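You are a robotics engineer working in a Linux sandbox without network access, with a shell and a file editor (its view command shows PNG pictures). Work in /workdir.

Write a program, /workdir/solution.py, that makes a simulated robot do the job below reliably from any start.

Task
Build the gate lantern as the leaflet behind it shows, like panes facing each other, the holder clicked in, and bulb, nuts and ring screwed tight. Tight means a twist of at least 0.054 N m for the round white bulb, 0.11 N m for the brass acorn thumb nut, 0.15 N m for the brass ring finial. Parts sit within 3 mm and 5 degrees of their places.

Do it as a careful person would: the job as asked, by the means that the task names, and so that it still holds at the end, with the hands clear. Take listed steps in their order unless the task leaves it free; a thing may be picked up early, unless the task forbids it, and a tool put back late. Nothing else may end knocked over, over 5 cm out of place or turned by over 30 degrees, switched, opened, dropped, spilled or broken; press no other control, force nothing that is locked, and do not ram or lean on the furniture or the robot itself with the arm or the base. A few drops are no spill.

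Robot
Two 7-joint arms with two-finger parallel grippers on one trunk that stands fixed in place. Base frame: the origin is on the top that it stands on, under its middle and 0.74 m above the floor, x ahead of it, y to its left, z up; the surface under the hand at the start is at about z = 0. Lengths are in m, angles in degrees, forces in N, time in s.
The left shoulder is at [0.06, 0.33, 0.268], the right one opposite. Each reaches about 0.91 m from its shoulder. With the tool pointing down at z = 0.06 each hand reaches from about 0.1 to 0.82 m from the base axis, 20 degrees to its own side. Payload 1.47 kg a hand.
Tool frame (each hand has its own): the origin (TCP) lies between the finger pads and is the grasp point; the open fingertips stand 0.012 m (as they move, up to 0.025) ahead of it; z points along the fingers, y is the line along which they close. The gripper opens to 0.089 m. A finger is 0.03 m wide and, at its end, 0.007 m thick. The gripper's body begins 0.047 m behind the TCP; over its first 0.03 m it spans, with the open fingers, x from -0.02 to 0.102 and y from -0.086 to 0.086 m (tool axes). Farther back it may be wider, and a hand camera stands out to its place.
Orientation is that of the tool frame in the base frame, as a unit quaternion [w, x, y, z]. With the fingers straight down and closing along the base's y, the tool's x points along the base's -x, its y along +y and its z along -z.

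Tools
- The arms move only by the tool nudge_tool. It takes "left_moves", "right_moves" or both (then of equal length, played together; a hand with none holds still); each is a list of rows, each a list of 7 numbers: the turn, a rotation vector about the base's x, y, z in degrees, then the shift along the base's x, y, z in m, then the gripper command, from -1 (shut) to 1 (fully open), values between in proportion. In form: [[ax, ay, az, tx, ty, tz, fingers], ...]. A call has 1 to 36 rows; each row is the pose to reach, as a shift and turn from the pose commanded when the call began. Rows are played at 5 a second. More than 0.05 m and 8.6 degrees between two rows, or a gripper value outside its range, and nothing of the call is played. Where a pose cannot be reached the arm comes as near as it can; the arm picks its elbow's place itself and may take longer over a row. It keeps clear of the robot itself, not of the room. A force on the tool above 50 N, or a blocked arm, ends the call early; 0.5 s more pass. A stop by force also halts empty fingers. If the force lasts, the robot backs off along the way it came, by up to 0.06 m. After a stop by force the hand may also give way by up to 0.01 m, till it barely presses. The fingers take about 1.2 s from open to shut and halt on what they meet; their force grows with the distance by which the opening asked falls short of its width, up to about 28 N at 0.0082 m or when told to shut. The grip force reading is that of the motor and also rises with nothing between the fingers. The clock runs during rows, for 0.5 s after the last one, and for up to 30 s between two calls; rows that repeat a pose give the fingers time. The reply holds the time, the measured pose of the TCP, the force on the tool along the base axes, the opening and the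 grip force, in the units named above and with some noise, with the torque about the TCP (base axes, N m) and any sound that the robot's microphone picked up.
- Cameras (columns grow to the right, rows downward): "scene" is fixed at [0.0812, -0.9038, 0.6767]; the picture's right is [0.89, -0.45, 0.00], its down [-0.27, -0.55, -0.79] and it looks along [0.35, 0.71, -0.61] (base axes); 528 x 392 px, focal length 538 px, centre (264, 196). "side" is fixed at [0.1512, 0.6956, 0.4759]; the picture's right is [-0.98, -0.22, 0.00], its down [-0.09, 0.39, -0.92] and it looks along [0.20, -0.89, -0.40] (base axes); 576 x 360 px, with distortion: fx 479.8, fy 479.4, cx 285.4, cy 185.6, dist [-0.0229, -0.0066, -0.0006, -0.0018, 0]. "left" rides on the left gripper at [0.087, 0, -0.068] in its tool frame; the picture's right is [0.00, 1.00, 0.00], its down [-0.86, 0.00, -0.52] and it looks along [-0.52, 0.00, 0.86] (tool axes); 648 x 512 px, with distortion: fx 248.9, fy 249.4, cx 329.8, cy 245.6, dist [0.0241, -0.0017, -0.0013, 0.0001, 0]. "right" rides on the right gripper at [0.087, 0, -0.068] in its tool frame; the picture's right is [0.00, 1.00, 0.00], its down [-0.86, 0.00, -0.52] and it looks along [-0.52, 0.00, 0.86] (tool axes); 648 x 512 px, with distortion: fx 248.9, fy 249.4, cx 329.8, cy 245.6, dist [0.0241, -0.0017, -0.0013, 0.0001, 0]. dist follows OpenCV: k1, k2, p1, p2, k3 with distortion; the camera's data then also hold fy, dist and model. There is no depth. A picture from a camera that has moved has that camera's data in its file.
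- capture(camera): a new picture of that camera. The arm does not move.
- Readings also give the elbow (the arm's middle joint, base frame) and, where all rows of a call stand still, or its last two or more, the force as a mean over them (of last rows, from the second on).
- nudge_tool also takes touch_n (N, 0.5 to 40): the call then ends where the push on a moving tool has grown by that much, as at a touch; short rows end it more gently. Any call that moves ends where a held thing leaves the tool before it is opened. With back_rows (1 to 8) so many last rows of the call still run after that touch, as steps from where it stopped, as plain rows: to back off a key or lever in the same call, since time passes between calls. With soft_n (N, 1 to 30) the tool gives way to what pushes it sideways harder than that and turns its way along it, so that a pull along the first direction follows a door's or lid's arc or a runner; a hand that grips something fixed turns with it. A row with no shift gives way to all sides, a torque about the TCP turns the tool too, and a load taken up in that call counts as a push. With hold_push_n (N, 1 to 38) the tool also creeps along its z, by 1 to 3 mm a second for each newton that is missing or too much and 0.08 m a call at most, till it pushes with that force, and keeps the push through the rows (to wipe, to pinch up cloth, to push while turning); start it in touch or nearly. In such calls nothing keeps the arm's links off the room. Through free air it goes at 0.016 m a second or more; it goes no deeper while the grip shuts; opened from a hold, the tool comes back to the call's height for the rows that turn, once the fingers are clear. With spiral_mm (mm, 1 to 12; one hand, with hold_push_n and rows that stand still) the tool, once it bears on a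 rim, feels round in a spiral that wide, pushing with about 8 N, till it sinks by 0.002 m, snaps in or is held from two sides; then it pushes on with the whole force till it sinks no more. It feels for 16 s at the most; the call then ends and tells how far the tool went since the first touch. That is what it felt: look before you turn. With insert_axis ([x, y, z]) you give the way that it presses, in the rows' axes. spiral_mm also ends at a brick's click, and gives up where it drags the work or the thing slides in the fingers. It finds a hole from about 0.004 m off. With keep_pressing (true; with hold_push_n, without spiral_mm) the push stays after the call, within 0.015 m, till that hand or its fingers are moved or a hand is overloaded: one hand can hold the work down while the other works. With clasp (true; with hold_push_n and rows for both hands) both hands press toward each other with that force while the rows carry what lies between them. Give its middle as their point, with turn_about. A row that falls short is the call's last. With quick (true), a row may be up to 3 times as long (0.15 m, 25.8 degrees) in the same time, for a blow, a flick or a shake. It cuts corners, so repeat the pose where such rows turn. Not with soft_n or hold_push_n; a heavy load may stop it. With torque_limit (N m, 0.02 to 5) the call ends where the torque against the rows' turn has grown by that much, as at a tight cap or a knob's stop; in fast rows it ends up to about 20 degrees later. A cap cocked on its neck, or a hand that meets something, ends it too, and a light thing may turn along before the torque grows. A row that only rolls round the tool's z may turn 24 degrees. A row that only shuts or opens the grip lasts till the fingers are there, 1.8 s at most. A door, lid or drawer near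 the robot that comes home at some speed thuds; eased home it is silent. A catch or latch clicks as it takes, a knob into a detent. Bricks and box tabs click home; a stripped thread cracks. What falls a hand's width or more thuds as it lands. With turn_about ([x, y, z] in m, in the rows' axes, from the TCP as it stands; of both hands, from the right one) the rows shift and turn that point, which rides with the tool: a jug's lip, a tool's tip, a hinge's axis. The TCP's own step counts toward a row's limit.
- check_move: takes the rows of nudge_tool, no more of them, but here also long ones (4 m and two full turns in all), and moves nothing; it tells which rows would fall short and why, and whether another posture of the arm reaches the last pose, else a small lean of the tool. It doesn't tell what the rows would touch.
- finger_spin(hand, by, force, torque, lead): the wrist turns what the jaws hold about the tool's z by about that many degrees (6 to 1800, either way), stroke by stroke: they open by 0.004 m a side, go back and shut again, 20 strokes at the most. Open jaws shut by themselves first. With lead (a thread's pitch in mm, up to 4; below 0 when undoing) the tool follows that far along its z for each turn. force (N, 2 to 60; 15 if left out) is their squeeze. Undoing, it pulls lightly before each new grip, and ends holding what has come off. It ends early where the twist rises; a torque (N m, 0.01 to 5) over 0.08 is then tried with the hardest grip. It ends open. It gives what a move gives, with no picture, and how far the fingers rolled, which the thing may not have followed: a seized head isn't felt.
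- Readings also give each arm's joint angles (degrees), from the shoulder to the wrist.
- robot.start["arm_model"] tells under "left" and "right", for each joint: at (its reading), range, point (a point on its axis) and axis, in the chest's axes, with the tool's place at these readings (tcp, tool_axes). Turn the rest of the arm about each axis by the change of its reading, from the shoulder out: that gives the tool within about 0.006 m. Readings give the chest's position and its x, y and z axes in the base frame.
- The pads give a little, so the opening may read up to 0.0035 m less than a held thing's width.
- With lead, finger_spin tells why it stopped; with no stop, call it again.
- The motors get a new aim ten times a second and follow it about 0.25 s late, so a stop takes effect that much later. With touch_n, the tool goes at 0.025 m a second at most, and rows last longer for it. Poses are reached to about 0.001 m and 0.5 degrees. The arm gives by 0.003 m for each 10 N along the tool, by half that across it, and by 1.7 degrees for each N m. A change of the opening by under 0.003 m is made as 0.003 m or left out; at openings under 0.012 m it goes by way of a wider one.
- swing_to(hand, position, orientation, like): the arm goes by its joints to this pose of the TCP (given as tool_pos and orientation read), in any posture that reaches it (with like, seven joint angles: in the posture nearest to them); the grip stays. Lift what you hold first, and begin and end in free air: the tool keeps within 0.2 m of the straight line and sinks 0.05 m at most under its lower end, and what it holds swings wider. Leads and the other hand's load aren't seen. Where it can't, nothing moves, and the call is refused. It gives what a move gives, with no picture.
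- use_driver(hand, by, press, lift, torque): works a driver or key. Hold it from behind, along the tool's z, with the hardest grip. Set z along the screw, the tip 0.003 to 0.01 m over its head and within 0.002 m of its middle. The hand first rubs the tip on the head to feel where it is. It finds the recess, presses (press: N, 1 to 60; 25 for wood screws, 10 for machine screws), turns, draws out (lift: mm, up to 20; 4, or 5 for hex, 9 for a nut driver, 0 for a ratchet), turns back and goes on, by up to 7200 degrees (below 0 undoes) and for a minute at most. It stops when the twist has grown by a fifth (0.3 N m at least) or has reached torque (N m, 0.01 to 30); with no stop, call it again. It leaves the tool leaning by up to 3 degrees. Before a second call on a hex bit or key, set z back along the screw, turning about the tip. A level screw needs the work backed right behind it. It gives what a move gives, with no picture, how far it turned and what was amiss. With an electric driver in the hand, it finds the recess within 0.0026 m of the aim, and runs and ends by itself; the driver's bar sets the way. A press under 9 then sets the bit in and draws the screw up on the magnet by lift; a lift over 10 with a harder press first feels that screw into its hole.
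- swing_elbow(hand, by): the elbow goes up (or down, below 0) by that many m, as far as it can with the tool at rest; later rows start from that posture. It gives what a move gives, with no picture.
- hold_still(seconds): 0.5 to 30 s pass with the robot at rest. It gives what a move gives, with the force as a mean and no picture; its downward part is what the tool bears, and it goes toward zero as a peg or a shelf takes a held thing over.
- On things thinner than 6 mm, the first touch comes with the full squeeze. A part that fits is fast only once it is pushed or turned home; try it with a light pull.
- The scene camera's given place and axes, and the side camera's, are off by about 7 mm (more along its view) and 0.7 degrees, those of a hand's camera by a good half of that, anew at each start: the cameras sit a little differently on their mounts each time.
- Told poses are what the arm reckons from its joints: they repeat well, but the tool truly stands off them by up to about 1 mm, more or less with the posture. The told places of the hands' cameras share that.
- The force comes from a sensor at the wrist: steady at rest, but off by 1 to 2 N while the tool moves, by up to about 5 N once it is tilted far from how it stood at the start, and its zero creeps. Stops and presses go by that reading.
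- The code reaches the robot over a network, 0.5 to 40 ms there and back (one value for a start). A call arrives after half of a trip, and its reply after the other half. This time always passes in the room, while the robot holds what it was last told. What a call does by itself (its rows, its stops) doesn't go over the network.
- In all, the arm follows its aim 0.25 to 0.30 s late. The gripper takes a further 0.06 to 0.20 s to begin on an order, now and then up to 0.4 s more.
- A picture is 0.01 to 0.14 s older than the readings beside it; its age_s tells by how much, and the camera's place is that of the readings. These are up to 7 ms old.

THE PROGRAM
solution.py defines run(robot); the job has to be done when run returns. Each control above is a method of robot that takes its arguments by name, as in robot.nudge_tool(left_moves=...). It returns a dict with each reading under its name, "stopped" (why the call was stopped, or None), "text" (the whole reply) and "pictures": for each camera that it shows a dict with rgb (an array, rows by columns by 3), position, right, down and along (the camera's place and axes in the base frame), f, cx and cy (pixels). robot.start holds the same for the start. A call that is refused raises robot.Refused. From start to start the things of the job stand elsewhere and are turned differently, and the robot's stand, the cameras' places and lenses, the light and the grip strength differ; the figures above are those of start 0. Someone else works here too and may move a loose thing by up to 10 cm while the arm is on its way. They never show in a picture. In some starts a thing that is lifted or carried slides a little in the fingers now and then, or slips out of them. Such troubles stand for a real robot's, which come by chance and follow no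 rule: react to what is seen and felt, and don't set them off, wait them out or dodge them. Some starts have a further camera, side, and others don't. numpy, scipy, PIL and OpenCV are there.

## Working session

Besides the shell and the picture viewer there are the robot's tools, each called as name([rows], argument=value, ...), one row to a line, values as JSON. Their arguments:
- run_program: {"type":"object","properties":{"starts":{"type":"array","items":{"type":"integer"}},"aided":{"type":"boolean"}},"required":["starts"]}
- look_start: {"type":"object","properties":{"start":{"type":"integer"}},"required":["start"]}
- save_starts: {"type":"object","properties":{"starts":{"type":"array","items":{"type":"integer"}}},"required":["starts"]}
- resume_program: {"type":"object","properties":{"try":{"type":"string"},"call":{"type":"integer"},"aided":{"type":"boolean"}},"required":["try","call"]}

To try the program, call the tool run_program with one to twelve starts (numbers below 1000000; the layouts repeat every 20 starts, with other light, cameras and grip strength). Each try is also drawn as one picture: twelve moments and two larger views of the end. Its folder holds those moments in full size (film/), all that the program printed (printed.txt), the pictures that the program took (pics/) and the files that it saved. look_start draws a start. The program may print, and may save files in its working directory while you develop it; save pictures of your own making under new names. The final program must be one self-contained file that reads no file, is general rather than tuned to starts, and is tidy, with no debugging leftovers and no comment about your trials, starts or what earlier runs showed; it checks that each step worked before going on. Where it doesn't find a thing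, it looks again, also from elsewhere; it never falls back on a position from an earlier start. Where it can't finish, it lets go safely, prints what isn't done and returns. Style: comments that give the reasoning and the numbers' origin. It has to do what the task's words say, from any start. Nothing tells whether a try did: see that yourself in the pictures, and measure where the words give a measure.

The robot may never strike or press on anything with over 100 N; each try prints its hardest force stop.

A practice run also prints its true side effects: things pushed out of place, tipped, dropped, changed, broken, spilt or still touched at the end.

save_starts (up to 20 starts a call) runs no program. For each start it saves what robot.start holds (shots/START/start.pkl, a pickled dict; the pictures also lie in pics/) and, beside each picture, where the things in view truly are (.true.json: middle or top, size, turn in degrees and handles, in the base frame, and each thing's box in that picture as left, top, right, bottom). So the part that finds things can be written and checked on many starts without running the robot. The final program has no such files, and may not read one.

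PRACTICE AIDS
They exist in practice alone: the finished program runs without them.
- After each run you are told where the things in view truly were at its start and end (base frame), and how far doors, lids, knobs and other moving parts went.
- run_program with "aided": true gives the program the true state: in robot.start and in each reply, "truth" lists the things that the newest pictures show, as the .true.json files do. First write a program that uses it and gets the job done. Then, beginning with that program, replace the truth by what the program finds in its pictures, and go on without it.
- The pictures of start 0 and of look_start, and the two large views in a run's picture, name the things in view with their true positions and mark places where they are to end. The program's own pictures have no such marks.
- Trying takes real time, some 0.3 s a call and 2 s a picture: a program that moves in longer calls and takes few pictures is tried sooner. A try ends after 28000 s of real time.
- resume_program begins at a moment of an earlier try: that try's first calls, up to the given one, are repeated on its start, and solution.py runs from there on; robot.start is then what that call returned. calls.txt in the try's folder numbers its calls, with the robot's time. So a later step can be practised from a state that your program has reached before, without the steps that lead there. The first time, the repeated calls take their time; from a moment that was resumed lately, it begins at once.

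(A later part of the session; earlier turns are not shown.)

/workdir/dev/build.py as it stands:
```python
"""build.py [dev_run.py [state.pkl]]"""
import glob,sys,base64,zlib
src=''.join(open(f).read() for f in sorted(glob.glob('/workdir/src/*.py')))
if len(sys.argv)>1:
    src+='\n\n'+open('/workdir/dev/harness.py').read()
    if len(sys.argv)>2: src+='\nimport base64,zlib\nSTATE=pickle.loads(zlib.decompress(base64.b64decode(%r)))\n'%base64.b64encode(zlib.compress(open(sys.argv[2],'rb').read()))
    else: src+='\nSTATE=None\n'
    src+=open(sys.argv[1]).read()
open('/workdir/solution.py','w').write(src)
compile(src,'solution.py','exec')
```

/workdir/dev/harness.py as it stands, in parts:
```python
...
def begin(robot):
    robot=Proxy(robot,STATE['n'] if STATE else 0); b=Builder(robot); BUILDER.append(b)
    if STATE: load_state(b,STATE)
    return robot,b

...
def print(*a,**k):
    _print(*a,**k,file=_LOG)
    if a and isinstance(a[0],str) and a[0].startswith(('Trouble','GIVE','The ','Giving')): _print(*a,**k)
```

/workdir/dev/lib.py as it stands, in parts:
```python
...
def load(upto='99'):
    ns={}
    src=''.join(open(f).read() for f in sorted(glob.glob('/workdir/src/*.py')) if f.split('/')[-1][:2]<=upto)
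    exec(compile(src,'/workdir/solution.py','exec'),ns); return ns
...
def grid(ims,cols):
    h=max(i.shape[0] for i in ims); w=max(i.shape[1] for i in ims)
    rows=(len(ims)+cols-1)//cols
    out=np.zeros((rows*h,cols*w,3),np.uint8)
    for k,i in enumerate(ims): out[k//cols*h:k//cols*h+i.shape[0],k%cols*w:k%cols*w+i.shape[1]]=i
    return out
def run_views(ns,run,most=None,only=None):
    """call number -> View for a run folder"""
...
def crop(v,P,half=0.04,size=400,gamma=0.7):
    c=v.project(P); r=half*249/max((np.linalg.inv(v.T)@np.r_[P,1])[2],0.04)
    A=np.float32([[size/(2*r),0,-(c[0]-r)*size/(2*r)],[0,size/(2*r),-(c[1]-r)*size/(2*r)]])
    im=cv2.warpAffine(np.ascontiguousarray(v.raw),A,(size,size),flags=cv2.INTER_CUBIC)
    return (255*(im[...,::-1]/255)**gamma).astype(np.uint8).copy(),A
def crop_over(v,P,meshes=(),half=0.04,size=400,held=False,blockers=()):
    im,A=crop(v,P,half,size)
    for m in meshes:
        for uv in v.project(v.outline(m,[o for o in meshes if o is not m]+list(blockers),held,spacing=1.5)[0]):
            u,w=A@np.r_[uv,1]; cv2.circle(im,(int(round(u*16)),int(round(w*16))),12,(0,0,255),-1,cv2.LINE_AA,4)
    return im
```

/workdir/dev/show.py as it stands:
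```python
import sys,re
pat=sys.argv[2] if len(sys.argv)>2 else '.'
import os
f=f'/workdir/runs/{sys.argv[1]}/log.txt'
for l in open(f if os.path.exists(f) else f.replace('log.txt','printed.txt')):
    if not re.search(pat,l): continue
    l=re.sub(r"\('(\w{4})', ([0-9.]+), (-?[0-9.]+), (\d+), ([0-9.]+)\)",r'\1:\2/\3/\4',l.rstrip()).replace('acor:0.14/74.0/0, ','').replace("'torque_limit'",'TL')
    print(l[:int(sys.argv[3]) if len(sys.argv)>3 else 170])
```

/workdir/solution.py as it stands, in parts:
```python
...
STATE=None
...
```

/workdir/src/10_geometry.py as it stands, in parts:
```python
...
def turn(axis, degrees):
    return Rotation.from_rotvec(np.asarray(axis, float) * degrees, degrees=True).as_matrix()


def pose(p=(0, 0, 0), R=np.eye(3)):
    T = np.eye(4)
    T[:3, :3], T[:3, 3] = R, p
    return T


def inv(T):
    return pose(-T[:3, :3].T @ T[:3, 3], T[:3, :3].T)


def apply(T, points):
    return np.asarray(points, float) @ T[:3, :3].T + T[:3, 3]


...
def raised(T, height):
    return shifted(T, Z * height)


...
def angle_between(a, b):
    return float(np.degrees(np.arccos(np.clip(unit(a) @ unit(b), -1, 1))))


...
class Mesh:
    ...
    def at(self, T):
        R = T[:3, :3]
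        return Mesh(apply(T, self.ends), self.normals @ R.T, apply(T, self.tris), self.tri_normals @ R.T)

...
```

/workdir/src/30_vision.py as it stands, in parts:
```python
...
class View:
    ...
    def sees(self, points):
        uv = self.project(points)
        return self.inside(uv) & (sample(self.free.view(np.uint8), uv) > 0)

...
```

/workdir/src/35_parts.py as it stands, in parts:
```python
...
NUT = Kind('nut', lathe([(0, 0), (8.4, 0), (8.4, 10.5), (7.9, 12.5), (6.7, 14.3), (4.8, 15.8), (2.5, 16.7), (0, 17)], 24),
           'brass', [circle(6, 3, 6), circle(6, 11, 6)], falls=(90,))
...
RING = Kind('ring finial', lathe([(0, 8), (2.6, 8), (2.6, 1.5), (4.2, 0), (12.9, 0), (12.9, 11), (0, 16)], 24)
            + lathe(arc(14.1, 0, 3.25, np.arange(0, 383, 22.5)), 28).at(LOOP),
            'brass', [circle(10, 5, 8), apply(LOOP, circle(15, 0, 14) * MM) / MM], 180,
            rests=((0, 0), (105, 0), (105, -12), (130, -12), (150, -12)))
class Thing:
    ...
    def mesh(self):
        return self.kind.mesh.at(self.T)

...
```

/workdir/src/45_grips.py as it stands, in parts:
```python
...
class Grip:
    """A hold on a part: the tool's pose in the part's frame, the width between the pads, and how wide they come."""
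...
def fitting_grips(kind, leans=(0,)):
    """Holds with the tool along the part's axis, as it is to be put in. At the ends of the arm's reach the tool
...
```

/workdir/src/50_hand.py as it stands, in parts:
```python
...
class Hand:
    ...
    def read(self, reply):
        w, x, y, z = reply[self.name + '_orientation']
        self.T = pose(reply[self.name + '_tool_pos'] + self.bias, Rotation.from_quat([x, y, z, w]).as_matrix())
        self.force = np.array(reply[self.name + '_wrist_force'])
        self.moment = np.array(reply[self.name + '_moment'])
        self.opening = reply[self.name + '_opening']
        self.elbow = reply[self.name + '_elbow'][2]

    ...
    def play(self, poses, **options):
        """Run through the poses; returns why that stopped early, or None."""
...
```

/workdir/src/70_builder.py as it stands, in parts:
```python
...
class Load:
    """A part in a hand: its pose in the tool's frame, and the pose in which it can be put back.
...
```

View /workdir/v/a.png

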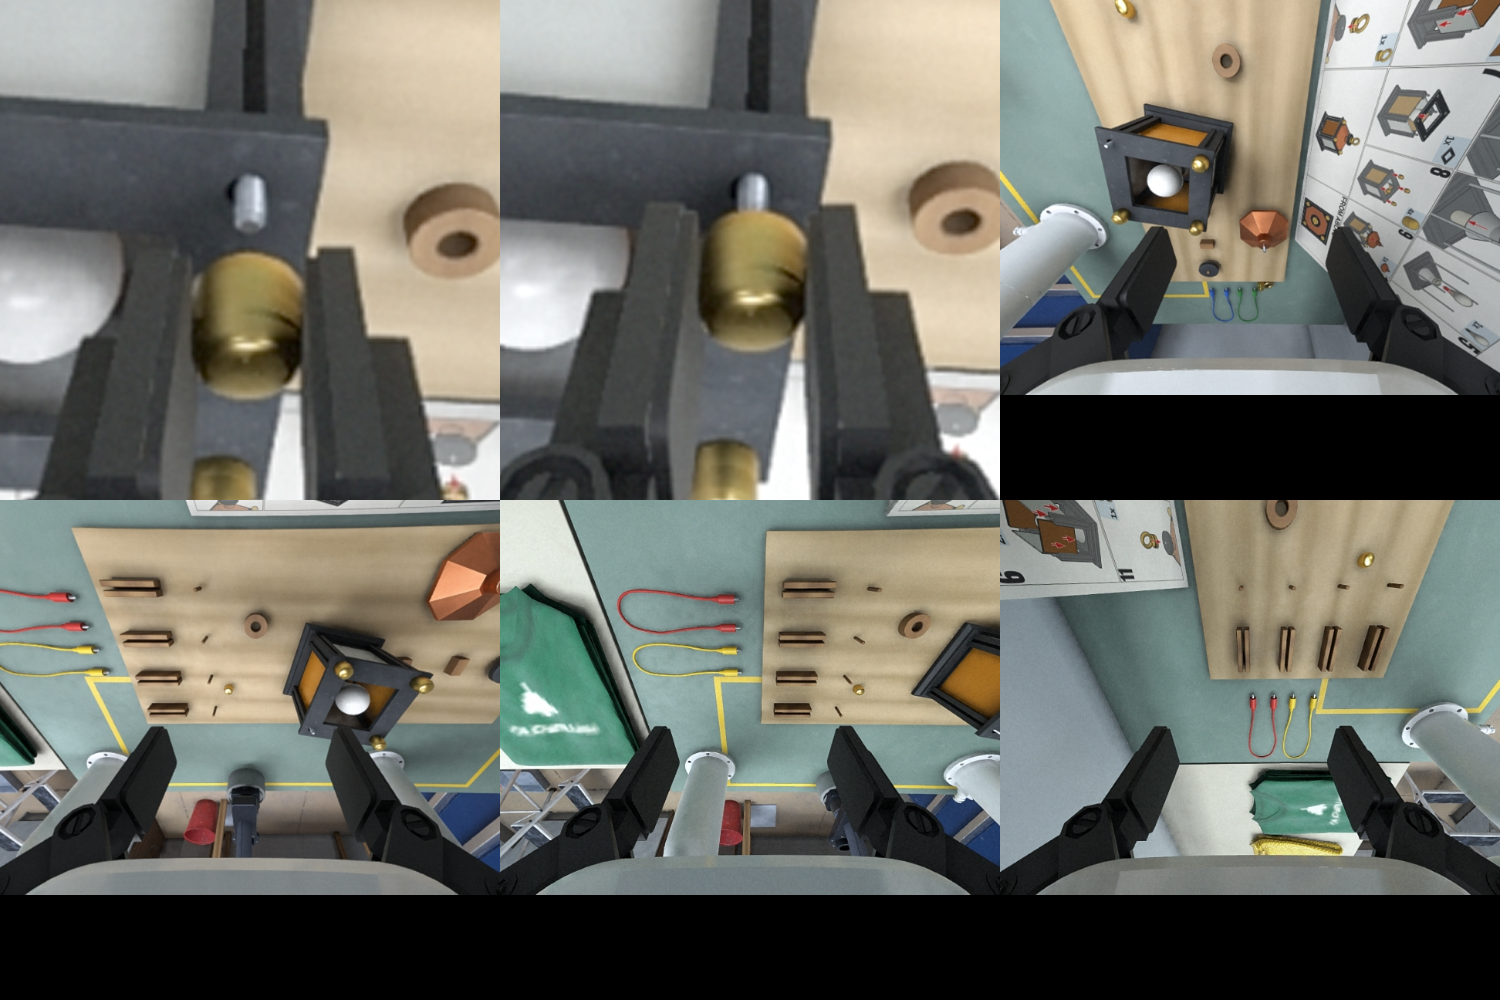

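```bash
cd /workdir; cat > dev/s1.py <<'E'
import re,glob,sys
kind=sys.argv[1]
for f in sorted(sum((glob.glob(p+'/log.txt') for p in sys.argv[2:]),[])):
    txt=open(f).read().split('== SEAT')
    for t in txt[1:]:
        if kind not in t.split('\n')[0]: continue
        g=re.findall(r'grip (\w).*\] (\[.*?\]) \[',t); lean=round(float(__import__('numpy').degrees(__import__('numpy').arccos(min(1,-float(g[-1][1].strip('[]').split()[2])))))) if g else None
        p=re.findall(r'peck \[(.*?)\] short (\S+)',t)
        s=re.findall(r'stroke (\S+) (\S+) \{.*?\} (\S+) \[(.*?)\]',t)
        c=re.findall(r'CONFIRM .*?(\[.*?\])',t); left=re.findall(r'seated with (\S+)',t)
        print(f.split('/')[-2][-11:],g[-1][0] if g else '',lean,[(a.split(),b) for a,b in p][:4].__repr__().replace("'",''),'| 1st',s[0][2] if s else None,s[0][3].split()[2] if s else None,left,c)
E
python dev/s1.py ring 'runs/03[027]_*'; grep "CONFIRM r" runs/037_start72/log.txt;  python dev/s1.py nut 'runs/037_*' 'runs/032_*'
```

```text
030_start23 r 11 [([0., 0.6], 4.4)] | 1st 3.1 -0.1 ['-23'] ['[ 0.6 -0.5 -0.6]']
030_start27 r 14 [([-0., -0.7], 5.0)] | 1st 4.7 4.4 ['1'] ['[0.4 0.9 0.3]']
030_start29 r 11 [([-0.5, -0.5], 4.3)] | 1st 3.5 -0.1 ['3'] ['[ 0.9 -0.1 -0.5]']
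030_start36 r 0 [([0.3, -0.3], 4.7)] | 1st 3.3 3.1 ['5'] ['[ 0.8  0.2 -0.4]']
032_start41 r 0 [([0.2, 0.3], 4.5)] | 1st 3.7 1.6 ['0'] ['[-0.3  1.1 -0.9]']
032_start42 r 0 [([0.5, 0.1], 5.3)] | 1st 4.6 3.2 ['1'] ['[ 0.2 -0.7 -0.8]']
032_start44 r 0 [([0.1, -0.3], 4.6)] | 1st 3.5 3. ['0'] ['[ 0.4 -0.  -0.6]']
032_start45 r 30 [([-0.1, 0.2], 3.7)] | 1st 2.9 3.2 ['-1'] ['[ 1.1 -0.5 -0.2]']
032_start48 r 0 [([0.2, -0.3], 7.5), ([-0.7, -0.1], 8.2), ([0.7, 0.9], 11.3), ([-0.3, -0.4], 7.6)] | 1st 6.0 4.6 ['2'] ['[ 1.2 -1.3 -0.6]']
032_start52 r 8 [] | 1st None None [] []
032_start52 r 0 [] | 1st None None [] []
032_start52 r 14 [] | 1st None None [] []
032_start52 r 0 [([-1., -0.9], 4.4)] | 1st 3.4 0.9 ['0'] ['[ 0.3  0.3 -0.5]']
032_start53 r 0 [] | 1st None None [] []
032_start53 r 0 [([0.4, 0.1], 3.8)] | 1st 2.9 0.5 ['-1'] ['[ 1.  -1.  -0.7]']
032_start57 r 0 [([-0.2, 0.1], 4.9)] | 1st 4.0 3.3 ['0'] ['[-0.   0.8 -0.7]']
032_start59 r 11 [([0.2, -0.2], 4.8)] | 1st 3.6 4.4 ['0'] ['[ 0.2 -0.  -0.1]']
037_start54 r 0 [([-0.4, 0.2], 4.6)] | 1st 3.7 1.6 ['-1'] ['[-0.8  0.8 -0.2]']
037_start56 r 0 [([-0.2, -0.7], 4.8)] | 1st 3.7 3.3 ['3'] ['[ 1.   0.  -0.8]']
037_start60 r 0 [([-0.2, 0.], 3.5)] | 1st 2.6 1.5 ['-4'] ['[ 0.5  0.5 -0.3]']
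037_start66 r 0 [([0.3, -0.2], 4.7)] | 1st 3.5 0.8 ['4'] ['[ 0.9 -0.6 -0.8]']
037_start67 r 14 [([-0.9, -0.2], 4.2)] | 1st 2.8 0.6 ['-7'] ['[ 0.2  1.3 -0.7]']
037_start72 r 18 [([1.1, 0.6], 8.5), ([-1.2, 0.4], 9.5), ([0.5, -0.5], 8.8), ([-0.2, -0.2], 9.1)] | 1st None None [] []
  CONFIRM reflector [ 0.5 -0.7  0.5] 0.3 0.68
  CONFIRM roof [ 0.1 -0.9  0.8] 0.2 0.6
  CONFIRM rain disc [-0.3 -0.6  0.6] 0.0 0.74
032_start41 r 24 [([0.4, 0.5], 5.4)] | 1st 4.5 2.6 ['3'] ['[-0. -0.  1.]']
032_start41 r 16 [([-0.8, -1.], 8.5), ([-0.1, 0.4], 8.5), ([1., -0.], 8.7), ([-1.8, 0.4], 6.9)] | 1st 3.3 -0.8 ['-94'] ['[0.2 0.  0.9]']
032_start41 r 24 [([-0.4, 0.5], 6.9)] | 1st 3.6 0. ['-53'] ['[0.2 0.1 0.9]']
032_start41 r 8 [([-0.3, -0.3], 4.8)] | 1st 4.6 -3.2 ['-54'] ['[-0.2  0.2  0.9]']
032_start42 r 16 [([-0.3, -0.], 6.9)] | 1st 4.3 1.2 ['-28'] ['[ 0.3 -0.3  0.9]']
032_start42 r 24 [([-0.4, 0.1], 4.6)] | 1st 3.7 3.5 ['7'] ['[ 0.5 -0.5  0.8]']
032_start42 r 24 [] | 1st None None [] []
032_start42 r 8 [([-0.6, 0.3], 7.1)] | 1st 4.2 4. ['-31'] ['[-0.1 -0.4  0.1]']
032_start42 r 24 [([-1.1, 0.2], 6.5)] | 1st 3.3 0.6 ['-48'] ['[-0.3 -0.4  0.1]']
032_start44 r 8 [([0., -0.], 5.7)] | 1st 4.8 4.3 ['6'] ['[ 0.1 -0.2  1. ]']
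032_start44 r 16 [([-0.1, 0.4], 8.1), ([0.5, -0.5], 6.8)] | 1st 4.5 2.6 ['-31'] ['[ 0.3 -0.5  1. ]']
032_start44 r 8 [([-0.2, -0.5], 5.6)] | 1st 4.7 2.7 ['10'] ['[ 0.  -0.5  0. ]']
032_start44 r 0 [([-0.4, -0.], 8.1), ([0.3, -0.3], 5.6)] | 1st 5.0 4.6 ['-6'] ['[ 0.2 -0.3  1. ]']
032_start45 r 16 [([-0.3, 0.4], 6.8)] | 1st 3.8 2.6 ['-22'] ['[-0.2  0.2  0.9]']
032_start45 r 24 [([-0.9, 0.4], 6.1)] | 1st 4.2 -0.2 ['-23'] ['[ 0.2 -0.1  1. ]']
032_start45 r 24 [([-0.8, 0.5], 7.6)] | 1st 4.1 2.2 ['-39'] ['[ 0.1 -0.1  0.9]']
032_start45 r 24 [([-0.6, 0.5], 7.3)] | 1st 3.2 -1.3 ['-53'] ['[0.  0.1 0.9]']
032_start48 r 16 [([-0.8, 0.4], 5.5)] | 1st 3.6 2.4 ['-7'] ['[-0.   0.1  1. ]']
032_start48 r 0 [([-0.6, -0.], 5.4)] | 1st 4.6 2.6 ['4'] ['[-0.   0.2  0.9]']
032_start48 r 0 [([-0.4, 0.1], 5.2)] | 1st 4.4 2.7 ['13'] ['[-0.1 -0.3  0. ]']
032_start48 r 16 [([-0.5, -0.2], 4.9)] | 1st 4.1 1.5 ['5'] ['[-0.   0.1  0.9]']
032_start52 r 24 [([-0.4, 0.6], 6.8)] | 1st 4.5 2.7 ['-19'] ['[-0.3  0.5  0.9]']
032_start52 r 24 [([0.2, 0.1], 5.0)] | 1st 4.1 1.8 ['5'] ['[-0.3 -0.2  0.1]']
032_start52 r 16 [([-0.8, 0.1], 4.8)] | 1st 4.0 0.1 ['10'] ['[-0.   0.   0.9]']
032_start52 r 16 [([-0.7, 0.1], 4.3)] | 1st 3.6 -0.4 ['3'] ['[-0.2  0.2  0.9]']
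032_start53 r 8 [([-0.6, 0.3], 4.9)] | 1st 4.2 2.7 ['1'] ['[ 0.3 -0.1  1.7]']
032_start53 r 8 [([-0.6, 0.3], 6.8)] | 1st 3.2 3.5 ['-9'] ['[-0.1 -0.3  0.1]']
032_start53 r 0 [([-0.3, 0.2], 6.0)] | 1st 5.1 6.2 ['9'] ['[ 0.3 -0.3  0.8]']
032_start53 r 8 [([0.1, 0.3], 5.0)] | 1st 3.9 3.7 ['-2'] ['[0.1 0.  0.9]']
032_start57 r 24 [([0.5, 0.], 8.0), ([-0.9, -0.], 8.9), ([1.2, -0.2], 8.0), ([-0.4, 0.7], 8.8)] | 1st 4.7 2.5 ['-29'] ['[0.5 0.1 2.7]']
032_start57 l 0 [] | 1st 0.7 -0.2 ['335'] ['[ 0.7 -0.9 -0.3]']
032_start57 r 24 [] | 1st None None [] []
032_start57 r 24 [([0.1, 0.4], 7.3)] | 1st 4.0 2.2 ['-36'] ['[ 0.3 -0.6  1. ]']
032_start57 r 8 [([0., 0.1], 7.9)] | 1st 4.6 2.5 ['-8'] ['[ 0.3 -0.5  0.9]']
032_start57 r 0 [([-0.8, 0.3], 7.6)] | 1st 3.6 -0.3 ['-68'] ['[ 0.2 -0.3  1. ]']
032_start58 r 8 [([-0.3, 0.2], 7.5)] | 1st 4.6 2.5 ['-25'] ['[ 0. -0.  1.]']
032_start58 r 8 [] | 1st None None [] []
032_start58 r 0 [([-0.9, -0.1], 5.6)] | 1st 3.2 1.8 ['-48'] ['[-0.5  0.   0.1]']
032_start58 r 0 [([-0.5, -0.3], 4.6)] | 1st 4.1 3.4 ['3'] ['[-0.1 -0.2  1. ]']
032_start58 r 0 [] | 1st None None [] []
032_start58 r 0 [] | 1st None None [] []
032_start58 r 0 [] | 1st None None [] []
032_start58 r 0 [] | 1st None None [] []
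032_start58 r 8 [] | 1st None None [] []
032_start58 r 8 [] | 1st None None [] []
032_start58 r 0 [] | 1st None None [] []
032_start59 r 0 [([-0.2, -0.3], 4.5)] | 1st 4.0 2.6 ['9'] ['[ 0.1 -0.   1. ]']
032_start59 r 8 [([-0.3, -0.4], 5.1)] | 1st 3.6 2.1 ['7'] ['[-0.  -0.5  0.1]']
032_start59 r 8 [([-0.2, -0.1], 6.8)] | 1st 3.8 0.5 ['-43'] ['[ 0.3 -0.1  0.9]']
032_start59 r 8 [([-0.8, -0.2], 5.6)] | 1st 3.7 0. ['-18'] ['[ 0.2 -0.5  0.1]']
037_start54 r 8 [([-0.1, 0.7], 7.0)] | 1st 3.7 1.7 ['-47'] ['[-0.1  0.3  0.9]']
037_start54 r 0 [([0.4, -0.1], 6.3)] | 1st 5.2 4.6 ['6'] ['[-0.   0.2  0.9]']
037_start54 r 0 [([-0., 0.2], 8.6), ([0.5, -0.4], 8.4), ([-1.2, 0.2], 9.5), ([0.9, 0.2], 7.8)] | 1st 5.6 3.2 ['-22'] ['[-0.2 -0.2  0.1]']
037_start54 r 0 [([-0.9, 0.2], 4.4)] | 1st 3.4 1.5 ['0'] ['[-0.   0.4  0.8]']
037_start56 r 8 [([-0.1, -0.9], 8.3), ([0.9, 0.], 5.4)] | 1st 4.8 3.7 ['2'] ['[0.3 0.3 1.8]']
037_start56 r 0 [([-0.4, 0.2], 7.5)] | 1st 4.3 2.2 ['-21'] ['[ 0.1 -0.3  1.1]']
037_start56 r 8 [([0.2, 0.1], 4.7)] | 1st 3.5 -0.2 ['10'] ['[-0.  -0.1  0.9]']
037_start56 r 8 [([-0.3, 0.4], 6.4)] | 1st 3.5 2.6 ['-2'] ['[-0.   0.2  1.8]']
037_start60 r 8 [([-0.5, -0.8], 4.3)] | 1st 3.5 3.5 ['10'] ['[ 0.1 -0.5  0.9]']
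037_start60 r 16 [([-0.6, -0.6], 4.8)] | 1st 4.4 -1.3 ['-69'] ['[ 0.6 -0.8  1.8]']
037_start60 r 8 [([-0.5, 0.3], 4.5)] | 1st 3.8 3.5 ['14'] ['[ 0.2 -0.8  0. ]']
037_start60 r 0 [([-0.6, -0.5], 4.9)] | 1st 4.1 3.5 ['5'] ['[ 0.4 -0.8  1. ]']
037_start63 r 8 [([-0.7, -0.1], 6.3)] | 1st 3.6 -0.7 ['-37'] ['[ 0.2 -0.1  0.9]']
037_start63 r 8 [([-0.2, -0.3], 4.8)] | 1st 3.8 3.2 ['4'] ['[ 0.8 -0.3  1.6]']
037_start63 r 8 [([-0.4, 0.], 7.3)] | 1st 4.4 2.9 ['-26'] ['[-0.4  0.1  0.1]']
037_start63 r 8 [([-0.5, -0.], 7.6)] | 1st 3.7 0.5 [] []
037_start66 r 0 [([-0.4, -0.], 5.5)] | 1st 4.0 2.2 ['6'] ['[ 0.3 -0.4  0.9]']
037_start66 r 8 [([-0.2, -0.2], 4.8)] | 1st 3.9 2.4 ['13'] ['[ 0.3 -0.3  0.9]']
037_start66 r 8 [([0.1, 0.9], 8.1), ([-0.1, -0.2], 5.4)] | 1st 4.5 2.3 ['15'] ['[-0.  -0.5  0.1]']
037_start66 r 8 [([-0.4, -0.1], 7.1)] | 1st 4.0 3.8 ['-24'] ['[-0.1 -0.1  1. ]']
037_start67 r 8 [([-0.3, -0.2], 6.8)] | 1st 3.7 -1.2 ['-46'] ['[-0.1  0.1  1. ]']
037_start67 r 0 [([-0.6, -0.8], 4.5)] | 1st 4.0 0.2 ['9'] ['[ 0.7 -0.4  0.8]']
037_start67 r 0 [([-0.1, 0.4], 5.4)] | 1st 4.2 3.1 ['5'] ['[ 0.4 -0.4  0.9]']
037_start67 r 0 [([-0.1, 0.3], 5.1)] | 1st 4.5 2.7 ['-3'] ['[0.1 0.4 1.8]']
037_start72 r 24 [([0.2, -0.1], 5.3)] | 1st 4.8 2. ['10'] ['[0.4 0.1 1.8]']
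037_start72 r 24 [([-0.1, -0.4], 5.6)] | 1st 4.0 1.9 ['6'] ['[ 0.2 -0.3  1. ]']
037_start72 r 8 [([-0., 0.2], 7.3)] | 1st 4.3 3.7 ['-20'] ['[0.2 0.1 0.8]']
037_start72 r 16 [([-1.3, -0.4], 4.3)] | 1st 3.4 3. ['-4'] ['[ 0.2 -0.2  1. ]']
```

```bash
cd /workdir/dev; cat > /tmp/a.py <<'E'
import sys; sys.path.insert(0,'/workdir/dev')
from lib import *
ns=load(); globals().update({k:v for k,v in ns.items() if not k.startswith('__') and k not in('grid','load')})
ims=[]
for run,ks in (('037_start72',(576,609,624)),('037_start66',None),('037_start67',None),('032_start48',None)):
    V=run_views(ns,run)
    if ks is None: ks=[k for k in V if V[k].load and V[k].load[0]=='ring finial'][1:2]
    for k in ks:
        v=V[k]; T=v.tool@v.load[1]
        ims.append(crop_over(v,apply(T,[0,0,0.012]),[RING.mesh.at(T)],0.04,500,held=True)); print(run,k,(v.load[1][:3,3]*1000).round(1))
cv2.imwrite('/workdir/v/a.png',grid(ims,3))
E
python /tmp/a.py
```

```text
037_start72 576 [ 0.   0.  45.7]
037_start72 609 [ 0.7 -0.1 45.5]
037_start72 624 [ 0.6  0.1 45.3]
037_start66 550 [ 0.   0.  45.7]
037_start67 542 [ 0.   0.  45.7]
032_start48 509 [ 0.   0.  45.7]
```

View /workdir/v/a.png

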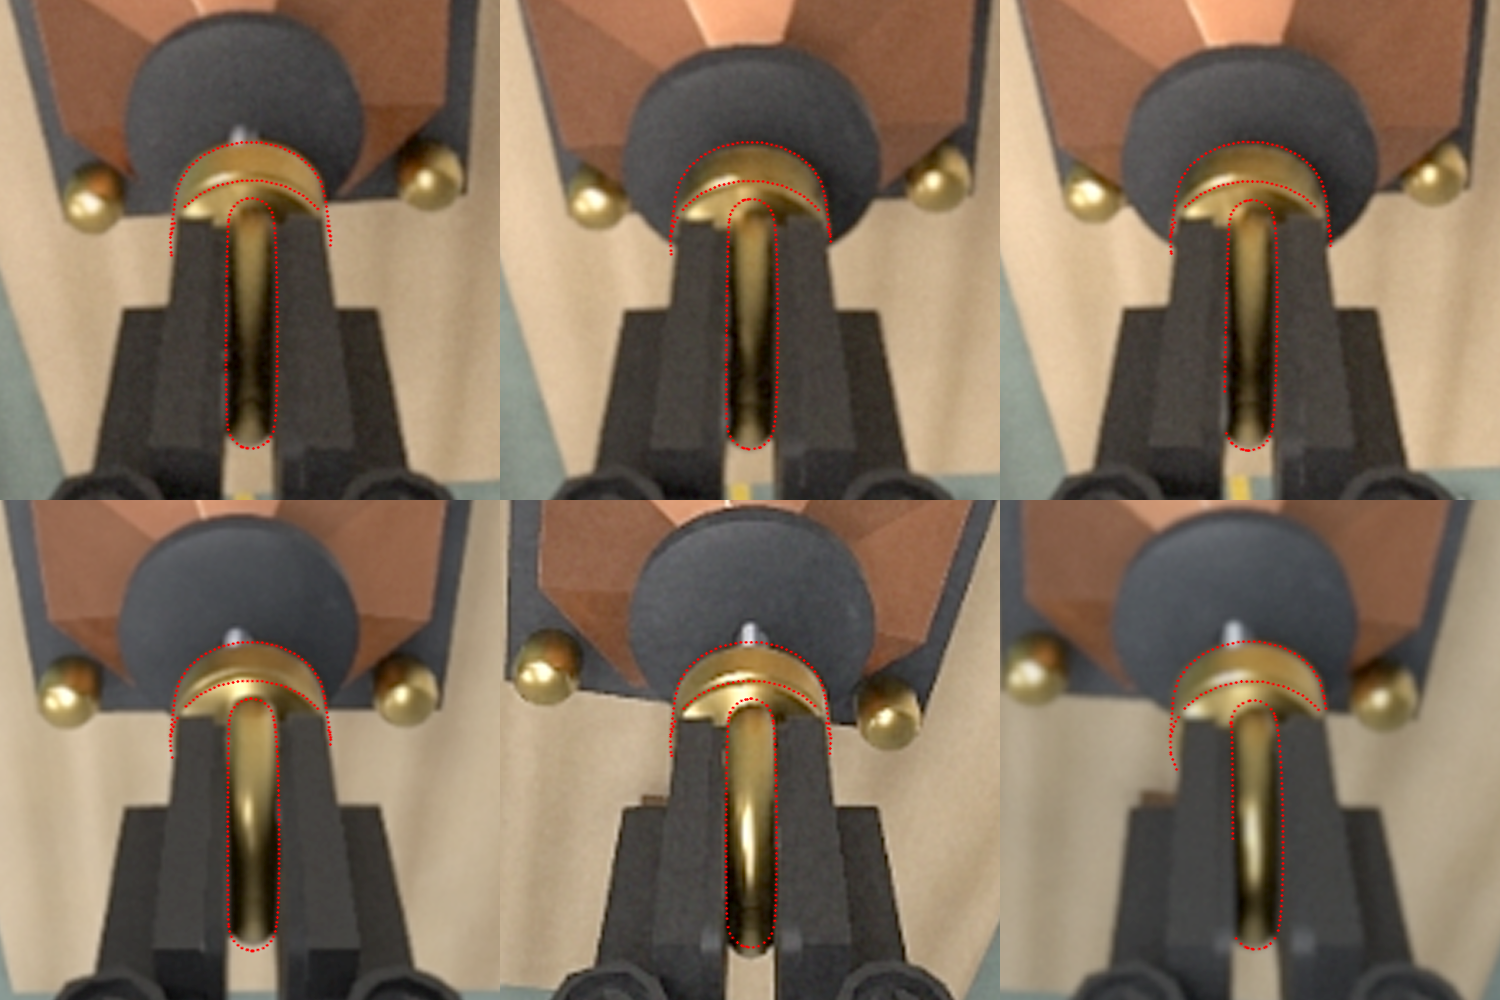

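```bash
cd /workdir; ls runs/037_start63/*.pkl | tail -3; sed -n 1,3p runs/037_start63/calls.txt; cat > dev/r7.py <<'E'
def run(robot):
    STATE['n']=481
    robot,b=begin(robot); hand=b.hands[0]; hand.aim=hand.T; hand.command=0
    def show(rep):
        print('The',(hand.p*1000).round(1),hand.force,hand.moment,[(t['name'][:9],t['centre'],t['yaw'],t['tilt']) for t in rep['truth'] if ('nut' in t['name'] and np.linalg.norm(np.array(t['centre'][:2])-hand.p[:2])<0.03) or 'frame' in t['name']])
    show(robot.start)
    g=[g for g in fitting_grips(NUT,(0,-8,8))]
    lean=angle_between(hand.T[:3,2],-Z); print('The lean',lean,hand.T[:3,0])
    foot=pose([0.30435-0.0005*0,-0.1074,0.131])
    LT=inv(hand.T)@raised(foot,0.0076)
    hand.load=Load(NUT,Grip(inv(LT),0.017),None)
    aim=hand.aim
    P=[raised(foot@pose(R=turn(Z,-a))@inv(foot)@aim,-0.0038*min(a/60,1)-0.0008*a/360) for a in np.arange(8,281,8)]
    for k in range(0,35,4):
        hand.play(P[k:k+4]); show(hand.reply)
E
python dev/build.py dev/r7.py $(ls runs/037_start63/state_15_*.pkl | head -1); grep -n "^482" -A0 runs/037_start63/calls.txt; ls runs/037_start63
```

```text
runs/037_start63/state_7_237.pkl
runs/037_start63/state_8_253.pkl
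runs/037_start63/state_9_269.pkl
1 3.0 s nudge_tool
2 5.8 s nudge_tool
3 8.7 s nudge_tool
482:482 983.9 s nudge_tool
calls.txt
film
film.png
log.txt
looks.pkl
pics
printed.txt
solution.py
state_0_45.pkl
state_10_286.pkl
state_11_303.pkl
state_12_325.pkl
state_13_372.pkl
state_14_418.pkl
state_15_465.pkl
state_1_75.pkl
state_2_95.pkl
state_3_125.pkl
state_4_140.pkl
state_5_156.pkl
state_6_173.pkl
state_6_218.pkl
state_7_237.pkl
state_8_253.pkl
state_9_269.pkl
```

resume_program(try="037_start63", call=481, aided=true)

```text
start 63: the program ran to its end; ended at 989 s after 9 calls; force stops 0; side effects: la nut2 is still touched; picture: runs/038_start63/film.png
truly, at the start (base frame, m): silver cone reflector middle [0.487, -0.117, 0.032], turned 151.0 degrees; grooved corner post middle [0.255, 0.055, 0.06], turned -90.0 degrees; amber pane middle [0.255, 0.145, 0.056], turned -90.0 degrees; grooved corner post middle [0.325, 0.055, 0.06], turned -90.0 degrees; opal pane middle [0.325, 0.145, 0.056], turned -90.0 degrees; grooved corner post middle [0.395, 0.055, 0.06], turned -90.0 degrees; amber pane middle [0.395, 0.145, 0.056], turned -90.0 degrees; grooved corner post middle [0.465, 0.055, 0.06], turned -90.0 degrees; opal pane middle [0.465, 0.145, 0.056], turned -90.0 degrees; square top frame middle [0.345, -0.32, 0.031], turned -90.0 degrees; copper lantern roof middle [0.47, -0.32, 0.047], turned -90.0 degrees; black rain disc middle [0.34, -0.445, 0.027], turned -90.0 degrees; ivory lamp holder middle [0.255, -0.03, 0.035], turned -90.0 degrees; round white bulb middle [0.415, -0.025, 0.049], turned -90.0 degrees; brass acorn thumb nut middle [0.237, -0.26, 0.021], turned -147.0 degrees; brass acorn thumb nut middle [0.245, -0.335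, 0.021], turned -90.0 degrees
truly, at the end (base frame, m): silver cone reflector middle [0.35, -0.155, 0.05], turned 45.0 degrees; grooved corner post middle [0.396, -0.109, 0.077], turned -90.0 degrees; amber pane middle [0.35, -0.108, 0.08], turned -1.0 degrees; grooved corner post middle [0.396, -0.201, 0.077], turned -90.0 degrees; opal pane middle [0.397, -0.155, 0.08], turned -90.0 degrees; grooved corner post middle [0.304, -0.201, 0.077], turned 178.0 degrees; amber pane middle [0.35, -0.201, 0.08], turned 0.0 degrees; grooved corner post middle [0.305, -0.108, 0.077], turned -178.0 degrees; opal pane middle [0.305, -0.154, 0.08], turned -91.0 degrees; square top frame middle [0.351, -0.156, 0.128], turned 180.0 degrees; copper lantern roof middle [0.47, -0.32, 0.047], turned -90.0 degrees; black rain disc middle [0.34, -0.445, 0.027], turned -90.0 degrees; ivory lamp holder middle [0.35, -0.155, 0.053], turned -91.0 degrees; round white bulb middle [0.35, -0.155, 0.094], turned 77.0 degrees; brass acorn thumb nut middle [0.396, -0.201, 0.14], turned -68.0 degrees; brass acorn thumb nut middle [0.304, -0.201, 0.14], turned 38.0 degrees
The lean 8.369482740845296 [-0.986155   -0.07953931 -0.14550537]
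```

```bash
cd /workdir; cut -c1-220 runs/038_start63/log.txt
```

```text
The [ 302.8 -107.5  167.6] [-0.4 -0.2 -0.1] [-0.02 -0.01  0.02] [('square to', [0.35, -0.156, 0.128], 180.0, 0)]
The lean 8.369482740845296 [-0.986155   -0.07953931 -0.14550537]
   [482] t=977.7 nudge r 4  p=[303.0, -107.7, 165.3] F=[-3.5, 0.1, -0.8] Mz=0.02 w=16.8/24.2 j=[67, -26, -20, 152, -21, 53, -91] ez=0.55 
The [ 302.5 -107.1  165.1] [-3.5  0.1 -0.8] [0.02 0.07 0.02] [('square to', [0.35, -0.156, 0.128], 180.0, 0)]
   [483] t=979.1 nudge r 4  p=[303.7, -106.9, 165.2] F=[-4.4, -1.6, 3.4] Mz=0.02 w=16.8/23.6 j=[62, -21, -14, 148, -16, 57, -62] ez=0.56 
The [ 303.2 -106.3  165. ] [-4.4 -1.6  3.4] [-0.13  0.16  0.02] [('square to', [0.35, -0.156, 0.128], 180.0, 0)]
   [484] t=980.4 nudge r 4  p=[304.4, -106.5, 165.0] F=[-3.8, -1.7, 3.1] Mz=0.02 w=16.8/24.1 j=[57, -18, -11, 144, -10, 60, -36] ez=0.56 
The [ 303.9 -105.9  164.8] [-3.8 -1.7  3.1] [-0.05  0.15  0.02] [('square to', [0.35, -0.156, 0.128], 180.0, 0)]
   [485] t=981.8 nudge r 4  p=[305.3, -106.9, 164.7] F=[-3.2, -1.7, 3.1] Mz=0.03 w=16.8/23.6 j=[53, -16, -9, 142, -5, 62, -10] ez=0.56 
The [ 304.8 -106.3  164.5] [-3.2 -1.7  3.1] [-0.03  0.06  0.03] [('square to', [0.351, -0.156, 0.128], 180.0, 0)]
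   [486] t=983.1 nudge r 4  p=[305.8, -107.7, 164.6] F=[-4.4, -1.7, 4.0] Mz=0.03 w=16.8/24.1 j=[51, -16, -10, 143, 0, 61, 17] ez=0.56 
The [ 305.3 -107.1  164.4] [-4.4 -1.7  4. ] [-0.04  0.04  0.03] [('square to', [0.351, -0.156, 0.128], 180.0, 0)]
   [487] t=984.7 nudge r 4  p=[306.2, -108.7, 164.6] F=[-4.2, -2.1, 4.0] Mz=0.02 w=16.8/23.8 j=[46, -18, -7, 145, 5, 59, 44] ez=0.56 
The [ 305.7 -108.1  164.4] [-4.2 -2.1  4. ] [0.   0.1  0.02] [('square to', [0.351, -0.156, 0.128], 180.0, 0)]
   [488] t=986.1 nudge r 4  p=[305.8, -109.4, 164.4] F=[-4.0, -0.8, 3.1] Mz=0.02 w=16.8/23.8 j=[41, -21, -3, 149, 9, 55, 72] ez=0.56 
The [ 305.3 -108.8  164.2] [-4.  -0.8  3.1] [ 0.01 -0.03  0.02] [('square to', [0.351, -0.156, 0.128], 180.0, 0)]
   [489] t=987.4 nudge r 4  p=[305.1, -110.1, 164.5] F=[-5.0, -1.8, 4.0] Mz=0.01 w=16.8/24.1 j=[37, -25, 1, 153, 11, 50, 102] ez=0.56 
The [ 304.6 -109.5  164.3] [-5.  -1.8  4. ] [-0.01  0.1   0.01] [('square to', [0.351, -0.156, 0.128], 180.0, 0)]
   [490] t=988.6 nudge r 3  p=[304.2, -110.2, 164.4] F=[-4.9, -1.4, 3.7] Mz=0.03 w=16.8/24.5 j=[32, -28, 7, 156, 13, 47, 125] ez=0.55 
The [ 303.7 -109.6  164.2] [-4.9 -1.4  3.7] [-0.03  0.09  0.03] [('square to', [0.351, -0.156, 0.128], 180.0, 0)]
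```

```bash
cd /workdir; sed -i "s/print('The',(hand/print('The at',(hand/; s/for k in range(0,35,4):/for k in range(0,35,35):/; s/P\[k:k+4\]/P[k:k+35]/" dev/r7.py; python dev/build.py dev/r7.py $(ls runs/037_start63/state_15_*.pkl | head -1)
```

```text
(no output)
```

resume_program(try="037_start63", call=481, aided=true)

```text
start 63: the program ran to its end; ended at 984 s after 1 calls; force stops 0; side effects: la nut2 is still touched; picture: runs/039_start63/film.png
truly, at the start (base frame, m): silver cone reflector middle [0.487, -0.117, 0.032], turned 151.0 degrees; grooved corner post middle [0.255, 0.055, 0.06], turned -90.0 degrees; amber pane middle [0.255, 0.145, 0.056], turned -90.0 degrees; grooved corner post middle [0.325, 0.055, 0.06], turned -90.0 degrees; opal pane middle [0.325, 0.145, 0.056], turned -90.0 degrees; grooved corner post middle [0.395, 0.055, 0.06], turned -90.0 degrees; amber pane middle [0.395, 0.145, 0.056], turned -90.0 degrees; grooved corner post middle [0.465, 0.055, 0.06], turned -90.0 degrees; opal pane middle [0.465, 0.145, 0.056], turned -90.0 degrees; square top frame middle [0.345, -0.32, 0.031], turned -90.0 degrees; copper lantern roof middle [0.47, -0.32, 0.047], turned -90.0 degrees; black rain disc middle [0.34, -0.445, 0.027], turned -90.0 degrees; ivory lamp holder middle [0.255, -0.03, 0.035], turned -90.0 degrees; round white bulb middle [0.415, -0.025, 0.049], turned -90.0 degrees; brass acorn thumb nut middle [0.237, -0.26, 0.021], turned -147.0 degrees; brass acorn thumb nut middle [0.245, -0.335, 0.021], turned -90.0 degrees
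truly, at the end (base frame, m): silver cone reflector middle [0.361, -0.139, 0.05], turned 69.0 degrees; grooved corner post middle [0.386, -0.079, 0.077], turned -67.0 degrees; amber pane middle [0.343, -0.097, 0.08], turned 22.0 degrees; grooved corner post middle [0.42, -0.164, 0.077], turned -68.0 degrees; opal pane middle [0.404, -0.122, 0.08], turned -68.0 degrees; grooved corner post middle [0.335, -0.2, 0.078], turned -159.0 degrees; amber pane middle [0.378, -0.182, 0.08], turned 23.0 degrees; grooved corner post middle [0.301, -0.114, 0.078], turned -158.0 degrees; opal pane middle [0.318, -0.158, 0.08], turned -68.0 degrees; square top frame middle [0.362, -0.14, 0.128], turned -158.0 degrees; copper lantern roof middle [0.47, -0.32, 0.047], turned -90.0 degrees; black rain disc middle [0.34, -0.445, 0.027], turned -90.0 degrees; ivory lamp holder middle [0.361, -0.14, 0.053], turned -68.0 degrees; round white bulb middle [0.361, -0.14, 0.094], turned 99.0 degrees; brass acorn thumb nut middle [0.42, -0.164, 0.14], turned -53.0 degrees; brass acorn thumb nut middle [0.335, -0.199, 0.14], turned 81.0 degrees
The at [ 302.8 -107.5  167.6] [-0.4 -0.2 -0.1] [-0.02 -0.01  0.02] [('square to', [0.35, -0.156, 0.128], 180.0, 0), ('brass aco', [0.305, -0.108, 0.147], 140.0, 0)]
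The lean 8.369482740845296 [-0.986155   -0.07953931 -0.14550537]
The at [ 304.6 -109.5  163.2] [0.1 0.  0.7] [-0.01  0.04  0.02] [('square to', [0.362, -0.14, 0.128], -158.0, 0), ('brass aco', [0.306, -0.107, 0.146], -162.0, 39)]
```

```bash
cd /workdir; python - <<'E'
import pickle,glob,numpy as np
for f in sorted(glob.glob('shots/*/start.pkl'),key=lambda f:int(f.split('/')[1])):
    s=pickle.load(open(f,'rb'))
    print(f.split('/')[1],*[f"{np.round(s[h+'_tool_pos'],2).tolist()} {np.round(s[h+'_joint angles']).astype(int).tolist()} {s[h+'_elbow'][2]:.2f}" for h in('left','right')])
E
python dev/show.py 037_start49 "DROP opal|FELL|stock|grip|seen|Trouble" 200 | tail -42 | cut -c1-220
cat > /tmp/a.py <<'E'
import sys; sys.path.insert(0,'/workdir/dev')
from lib import *
ns=load(); globals().update({k:v for k,v in ns.items() if not k.startswith('__') and k not in('grid','load')})
ims=[]
for run,P,h,k0 in (('037_start49',[0.432,0.215,0.036],0.09,300),('037_start55',[0.196,0.058,0.035],0.06,50)):
    V=run_views(ns,run); P=np.array(P)
    ks=[k for k in V if k>k0 and V[k].sees(P[None])[0]][:14]; ks=sorted(ks,key=lambda k:np.linalg.norm(V[k].eye-P))[:4]; print(ks)
    ims+=[crop(V[k],P,h,400)[0] for k in ks]
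cv2.imwrite('/workdir/v/a.png',grid(ims,4))
E
python /tmp/a.py
```

```text
0 [0.38, 0.11, 0.33] [60, -20, -21, 118, -7, 81, -138] 0.56 [0.32, -0.22, 0.36] [59, -43, -23, 127, -15, 93, -139] 0.52
1 [0.42, 0.29, 0.28] [56, -30, -40, 129, -19, 76, -155] 0.54 [0.39, -0.07, 0.35] [37, -12, 2, 110, 0, 82, -142] 0.57
2 [0.39, 0.06, 0.33] [33, -11, 6, 111, 1, 80, -142] 0.57 [0.39, -0.25, 0.28] [74, -43, -45, 133, -29, 81, -138] 0.51
3 [0.45, 0.11, 0.26] [27, -5, 2, 118, 0, 67, -150] 0.56 [0.39, -0.25, 0.34] [76, -41, -42, 122, -26, 90, -139] 0.52
4 [0.39, 0.25, 0.33] [82, -47, -45, 125, -32, 92, -134] 0.49 [0.53, -0.08, 0.36] [2, 12, 30, 82, -6, 87, -148] 0.54
5 [0.41, 0.22, 0.27] [37, -23, -17, 132, -7, 70, -156] 0.56 [0.36, -0.14, 0.33] [61, -26, -24, 124, -10, 81, -138] 0.55
6 [0.44, 0.16, 0.26] [40, -12, -14, 123, -3, 68, -152] 0.56 [0.37, -0.12, 0.33] [62, -22, -23, 120, -9, 80, -138] 0.56
7 [0.46, 0.41, 0.33] [-70, -23, 48, 115, 17, 81, 153] 0.55 [0.46, 0.03, 0.33] [34, 13, 10, 84, -2, 83, -136] 0.54
8 [0.41, 0.52, 0.28] [-47, -15, 17, 123, 5, 72, 148] 0.56 [0.49, 0.02, 0.28] [27, 16, 14, 89, -4, 76, -138] 0.54
9 [0.38, 0.26, 0.35] [82, -49, -43, 121, -32, 98, -134] 0.49 [0.39, -0.07, 0.34] [37, -12, 2, 111, 0, 81, -141] 0.57
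10 [0.39, 0.25, 0.34] [82, -47, -44, 123, -31, 94, -134] 0.49 [0.45, -0.11, 0.27] [30, -5, 0, 116, 0, 69, -150] 0.56
11 [0.42, 0.19, 0.29] [70, -24, -41, 124, -16, 74, -144] 0.55 [0.38, -0.1, 0.36] [46, -17, -9, 112, -2, 85, -142] 0.56
12 [0.38, 0.11, 0.34] [60, -20, -21, 117, -7, 81, -138] 0.56 [0.41, -0.21, 0.29] [79, -34, -48, 126, -25, 79, -138] 0.53
13 [0.43, 0.32, 0.28] [68, -38, -52, 127, -29, 80, -151] 0.52 [0.38, -0.08, 0.29] [42, -13, -4, 121, -1, 72, -141] 0.56
14 [0.4, 0.41, 0.36] [-60, -32, 33, 119, 17, 89, 149] 0.54 [0.46, -0.02, 0.33] [25, 6, 14, 92, -2, 82, -141] 0.55
15 [0.41, 0.42, 0.3] [-40, -25, 21, 128, 9, 76, 157] 0.55 [0.51, -0.02, 0.29] [16, 14, 22, 91, -5, 76, -142] 0.54
16 [0.41, 0.22, 0.32] [71, -32, -41, 123, -21, 82, -142] 0.54 [0.49, -0.09, 0.31] [23, 1, 6, 101, 0, 77, -151] 0.56
17 [0.39, 0.06, 0.33] [32, -10, 7, 111, 1, 79, -141] 0.57 [0.39, -0.25, 0.27] [74, -42, -46, 133, -29, 80, -138] 0.51
18 [0.41, 0.29, 0.36] [48, -30, -31, 119, -15, 88, -158] 0.54 [0.46, -0.03, 0.27] [28, 5, 9, 105, -1, 70, -143] 0.56
19 [0.43, 0.17, 0.25] [39, -15, -14, 127, -4, 67, -154] 0.56 [0.43, -0.17, 0.29] [83, -24, -50, 120, -19, 76, -140] 0.55
  grip left 6.0 3.0 0.0  23 12 [ 0.  0. 97.] [-0. -0. -1.] [1. 0. 0.]
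  grip left 6.0 3.0 0.04  -66 12 [ 0.   0.  92.5] [-0.  0. -1.] [-0. -1.  0.]
  seen [-0.4 -0.4 -0. ] [ 0.  -0.  -0.6] 0.77
  grip left 6.0 3.0 0.04  -67 12 [ 0.   0.  92.5] [-0.  0. -1.] [-0. -1.  0.]
  grip left 6.0 3.0 0.06  -75 12 [ 0.   0.  92.5] [-0. -0. -1.] [-0. -1.  0.]
  seen [-0.3  0.1 -0. ] [-0.  -0.  -0.5] 0.79
  grip left 6.0 3.0 0.07  -76 12 [ 0.   0.  92.5] [ 0. -0. -1.] [-0. -1.  0.]
  grip left 6.0 3.0 0.05  -72 12 [ 0.   0.  92.5] [-0. -0. -1.] [-0. -1.  0.]
  seen [-1.8 -0.4 -0. ] [-0.  -0.  -0.4] 0.84
  grip left 6.0 3.0 0.05  -72 12 [ 0.   0.  92.5] [-0. -0. -1.] [-0. -1.  0.]
  grip left 6.0 3.0 0.07  -77 12 [ 0.   0.  92.5] [-0. -0. -1.] [-0. -1.  0.]
  seen [-1.  -0.2 -0. ] [-0.  -0.  -0.7] 0.83
  grip left 6.0 3.0 0.07  -78 12 [ 0.   0.  92.5] [ 0. -0. -1.] [-0. -1.  0.]
Trouble-DROP opal pane tool [0.465 0.243 0.257] foot z 0.164
Trouble: the opal pane slipped out of the fingers.
    FELL [([0.396, -0.055, 0.08], -90.0, 0), ([0.427, 0.243, 0.036], -88.0, 90)]
    FELL [([0.396, -0.055, 0.08], -90.0, 0), ([0.427, 0.243, 0.036], -88.0, 90)]
    FELL [([0.396, -0.055, 0.08], -90.0, 0), ([0.427, 0.243, 0.036], -88.0, 90)]
    FELL [([0.396, -0.055, 0.08], -90.0, 0), ([0.427, 0.243, 0.036], -88.0, 90)]
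  stock [('top ', 0.72), ('roof', 0.63), ('rain', 0.76), ('opal', 0.57, 'lying'), ('ring', 0.44, 'lying'), ('nut', 0.73), ('nut', 0.71), ('nut', 0.7), ('nut', 0.69)]
Trouble: there is no way to take hold of the opal pane.
  stock [('top ', 0.71), ('roof', 0.62), ('rain', 0.77), ('opal', 0.56, 'lying'), ('ring', 0.42, 'lying'), ('nut', 0.73), ('nut', 0.71), ('nut', 0.71), ('nut', 0.68)]
Trouble: there is no way to take hold of the opal pane.
  stock [('top ', 0.72), ('roof', 0.63), ('rain', 0.75), ('opal', 0.57, 'lying'), ('ring', 0.42, 'lying'), ('nut', 0.73), ('nut', 0.72), ('nut', 0.7), ('nut', 0.69)]
  grip left 6.0 3.0 0.0  14 10 [-11.    0.6  40.2] [ 0. -0. -1.] [-0.16  0.01  0.99]
  seen [-7.2  2.8  2.8] [-8.3  3.   7.6] 0.53
  grip left 3.5 3.0 0.0  22 10 [-10.9  -0.9   3.5] [ 0.  0. -1.] [-0.22 -0.02  0.97]
  seen [ 2.7 -1.6 -0.1] [-1.  -0.2 -1.9] 0.41
  grip left 6.0 3.0 0.0  18 10 [-10.9  -1.1  39.5] [ 0.  0. -1.] [-0.22 -0.02  0.98]
  seen [-4.3  0.5 -1.3] [ 2.7 -1.8 -0.8] 0.68
  grip left 5.7 3.0 0.0  20 10 [-11.   -0.6   3.9] [ 0.  0. -1.] [-0.19 -0.01  0.98]
  seen [ 2.1  1.  -1.2] [-1.2 -1.7  0.2] 0.4
Trouble: the pictures of the opal pane disagree.
  stock [('top ', 0.71), ('roof', 0.62), ('rain', 0.76), ('opal', 0.54, 'lying'), ('ring', 0.43, 'lying'), ('nut', 0.73), ('nut', 0.71), ('nut', 0.7), ('nut', 0.67)]
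Trouble: there is no way to take hold of the opal pane.
  stock [('top ', 0.71), ('roof', 0.63), ('rain', 0.76), ('opal', 0.55, 'lying'), ('ring', 0.42, 'lying'), ('nut', 0.73), ('nut', 0.7), ('nut', 0.68), ('nut', 0.67)]
Trouble: there is no way to take hold of the opal pane.
  stock [('top ', 0.67), ('roof', 0.59), ('rain', 0.72), ('opal', 0.55, 'lying'), ('ring', 0.4, 'lying'), ('nut', 0.72), ('nut', 0.64), ('nut', 0.64), ('nut', 0.63)]
  grip left 5.7 2.2 0.04  -69 10 [-14.7  -0.2  -2.7] [ 0. -0. -1.] [-0.22 -0.   -0.98]
  seen [ 8.6 -2.7 -1.2] [1.9 4.8 8.1] 0.47
  grip left 4.6 3.0 0.03  -63 10 [-14.6   1.    6.8] [-0. -0. -1.] [-0.25  0.02 -0.97]
Trouble: the fingers did not close on the opal pane.
[305, 330, 364, 362]
[84, 82, 78, 80]
```

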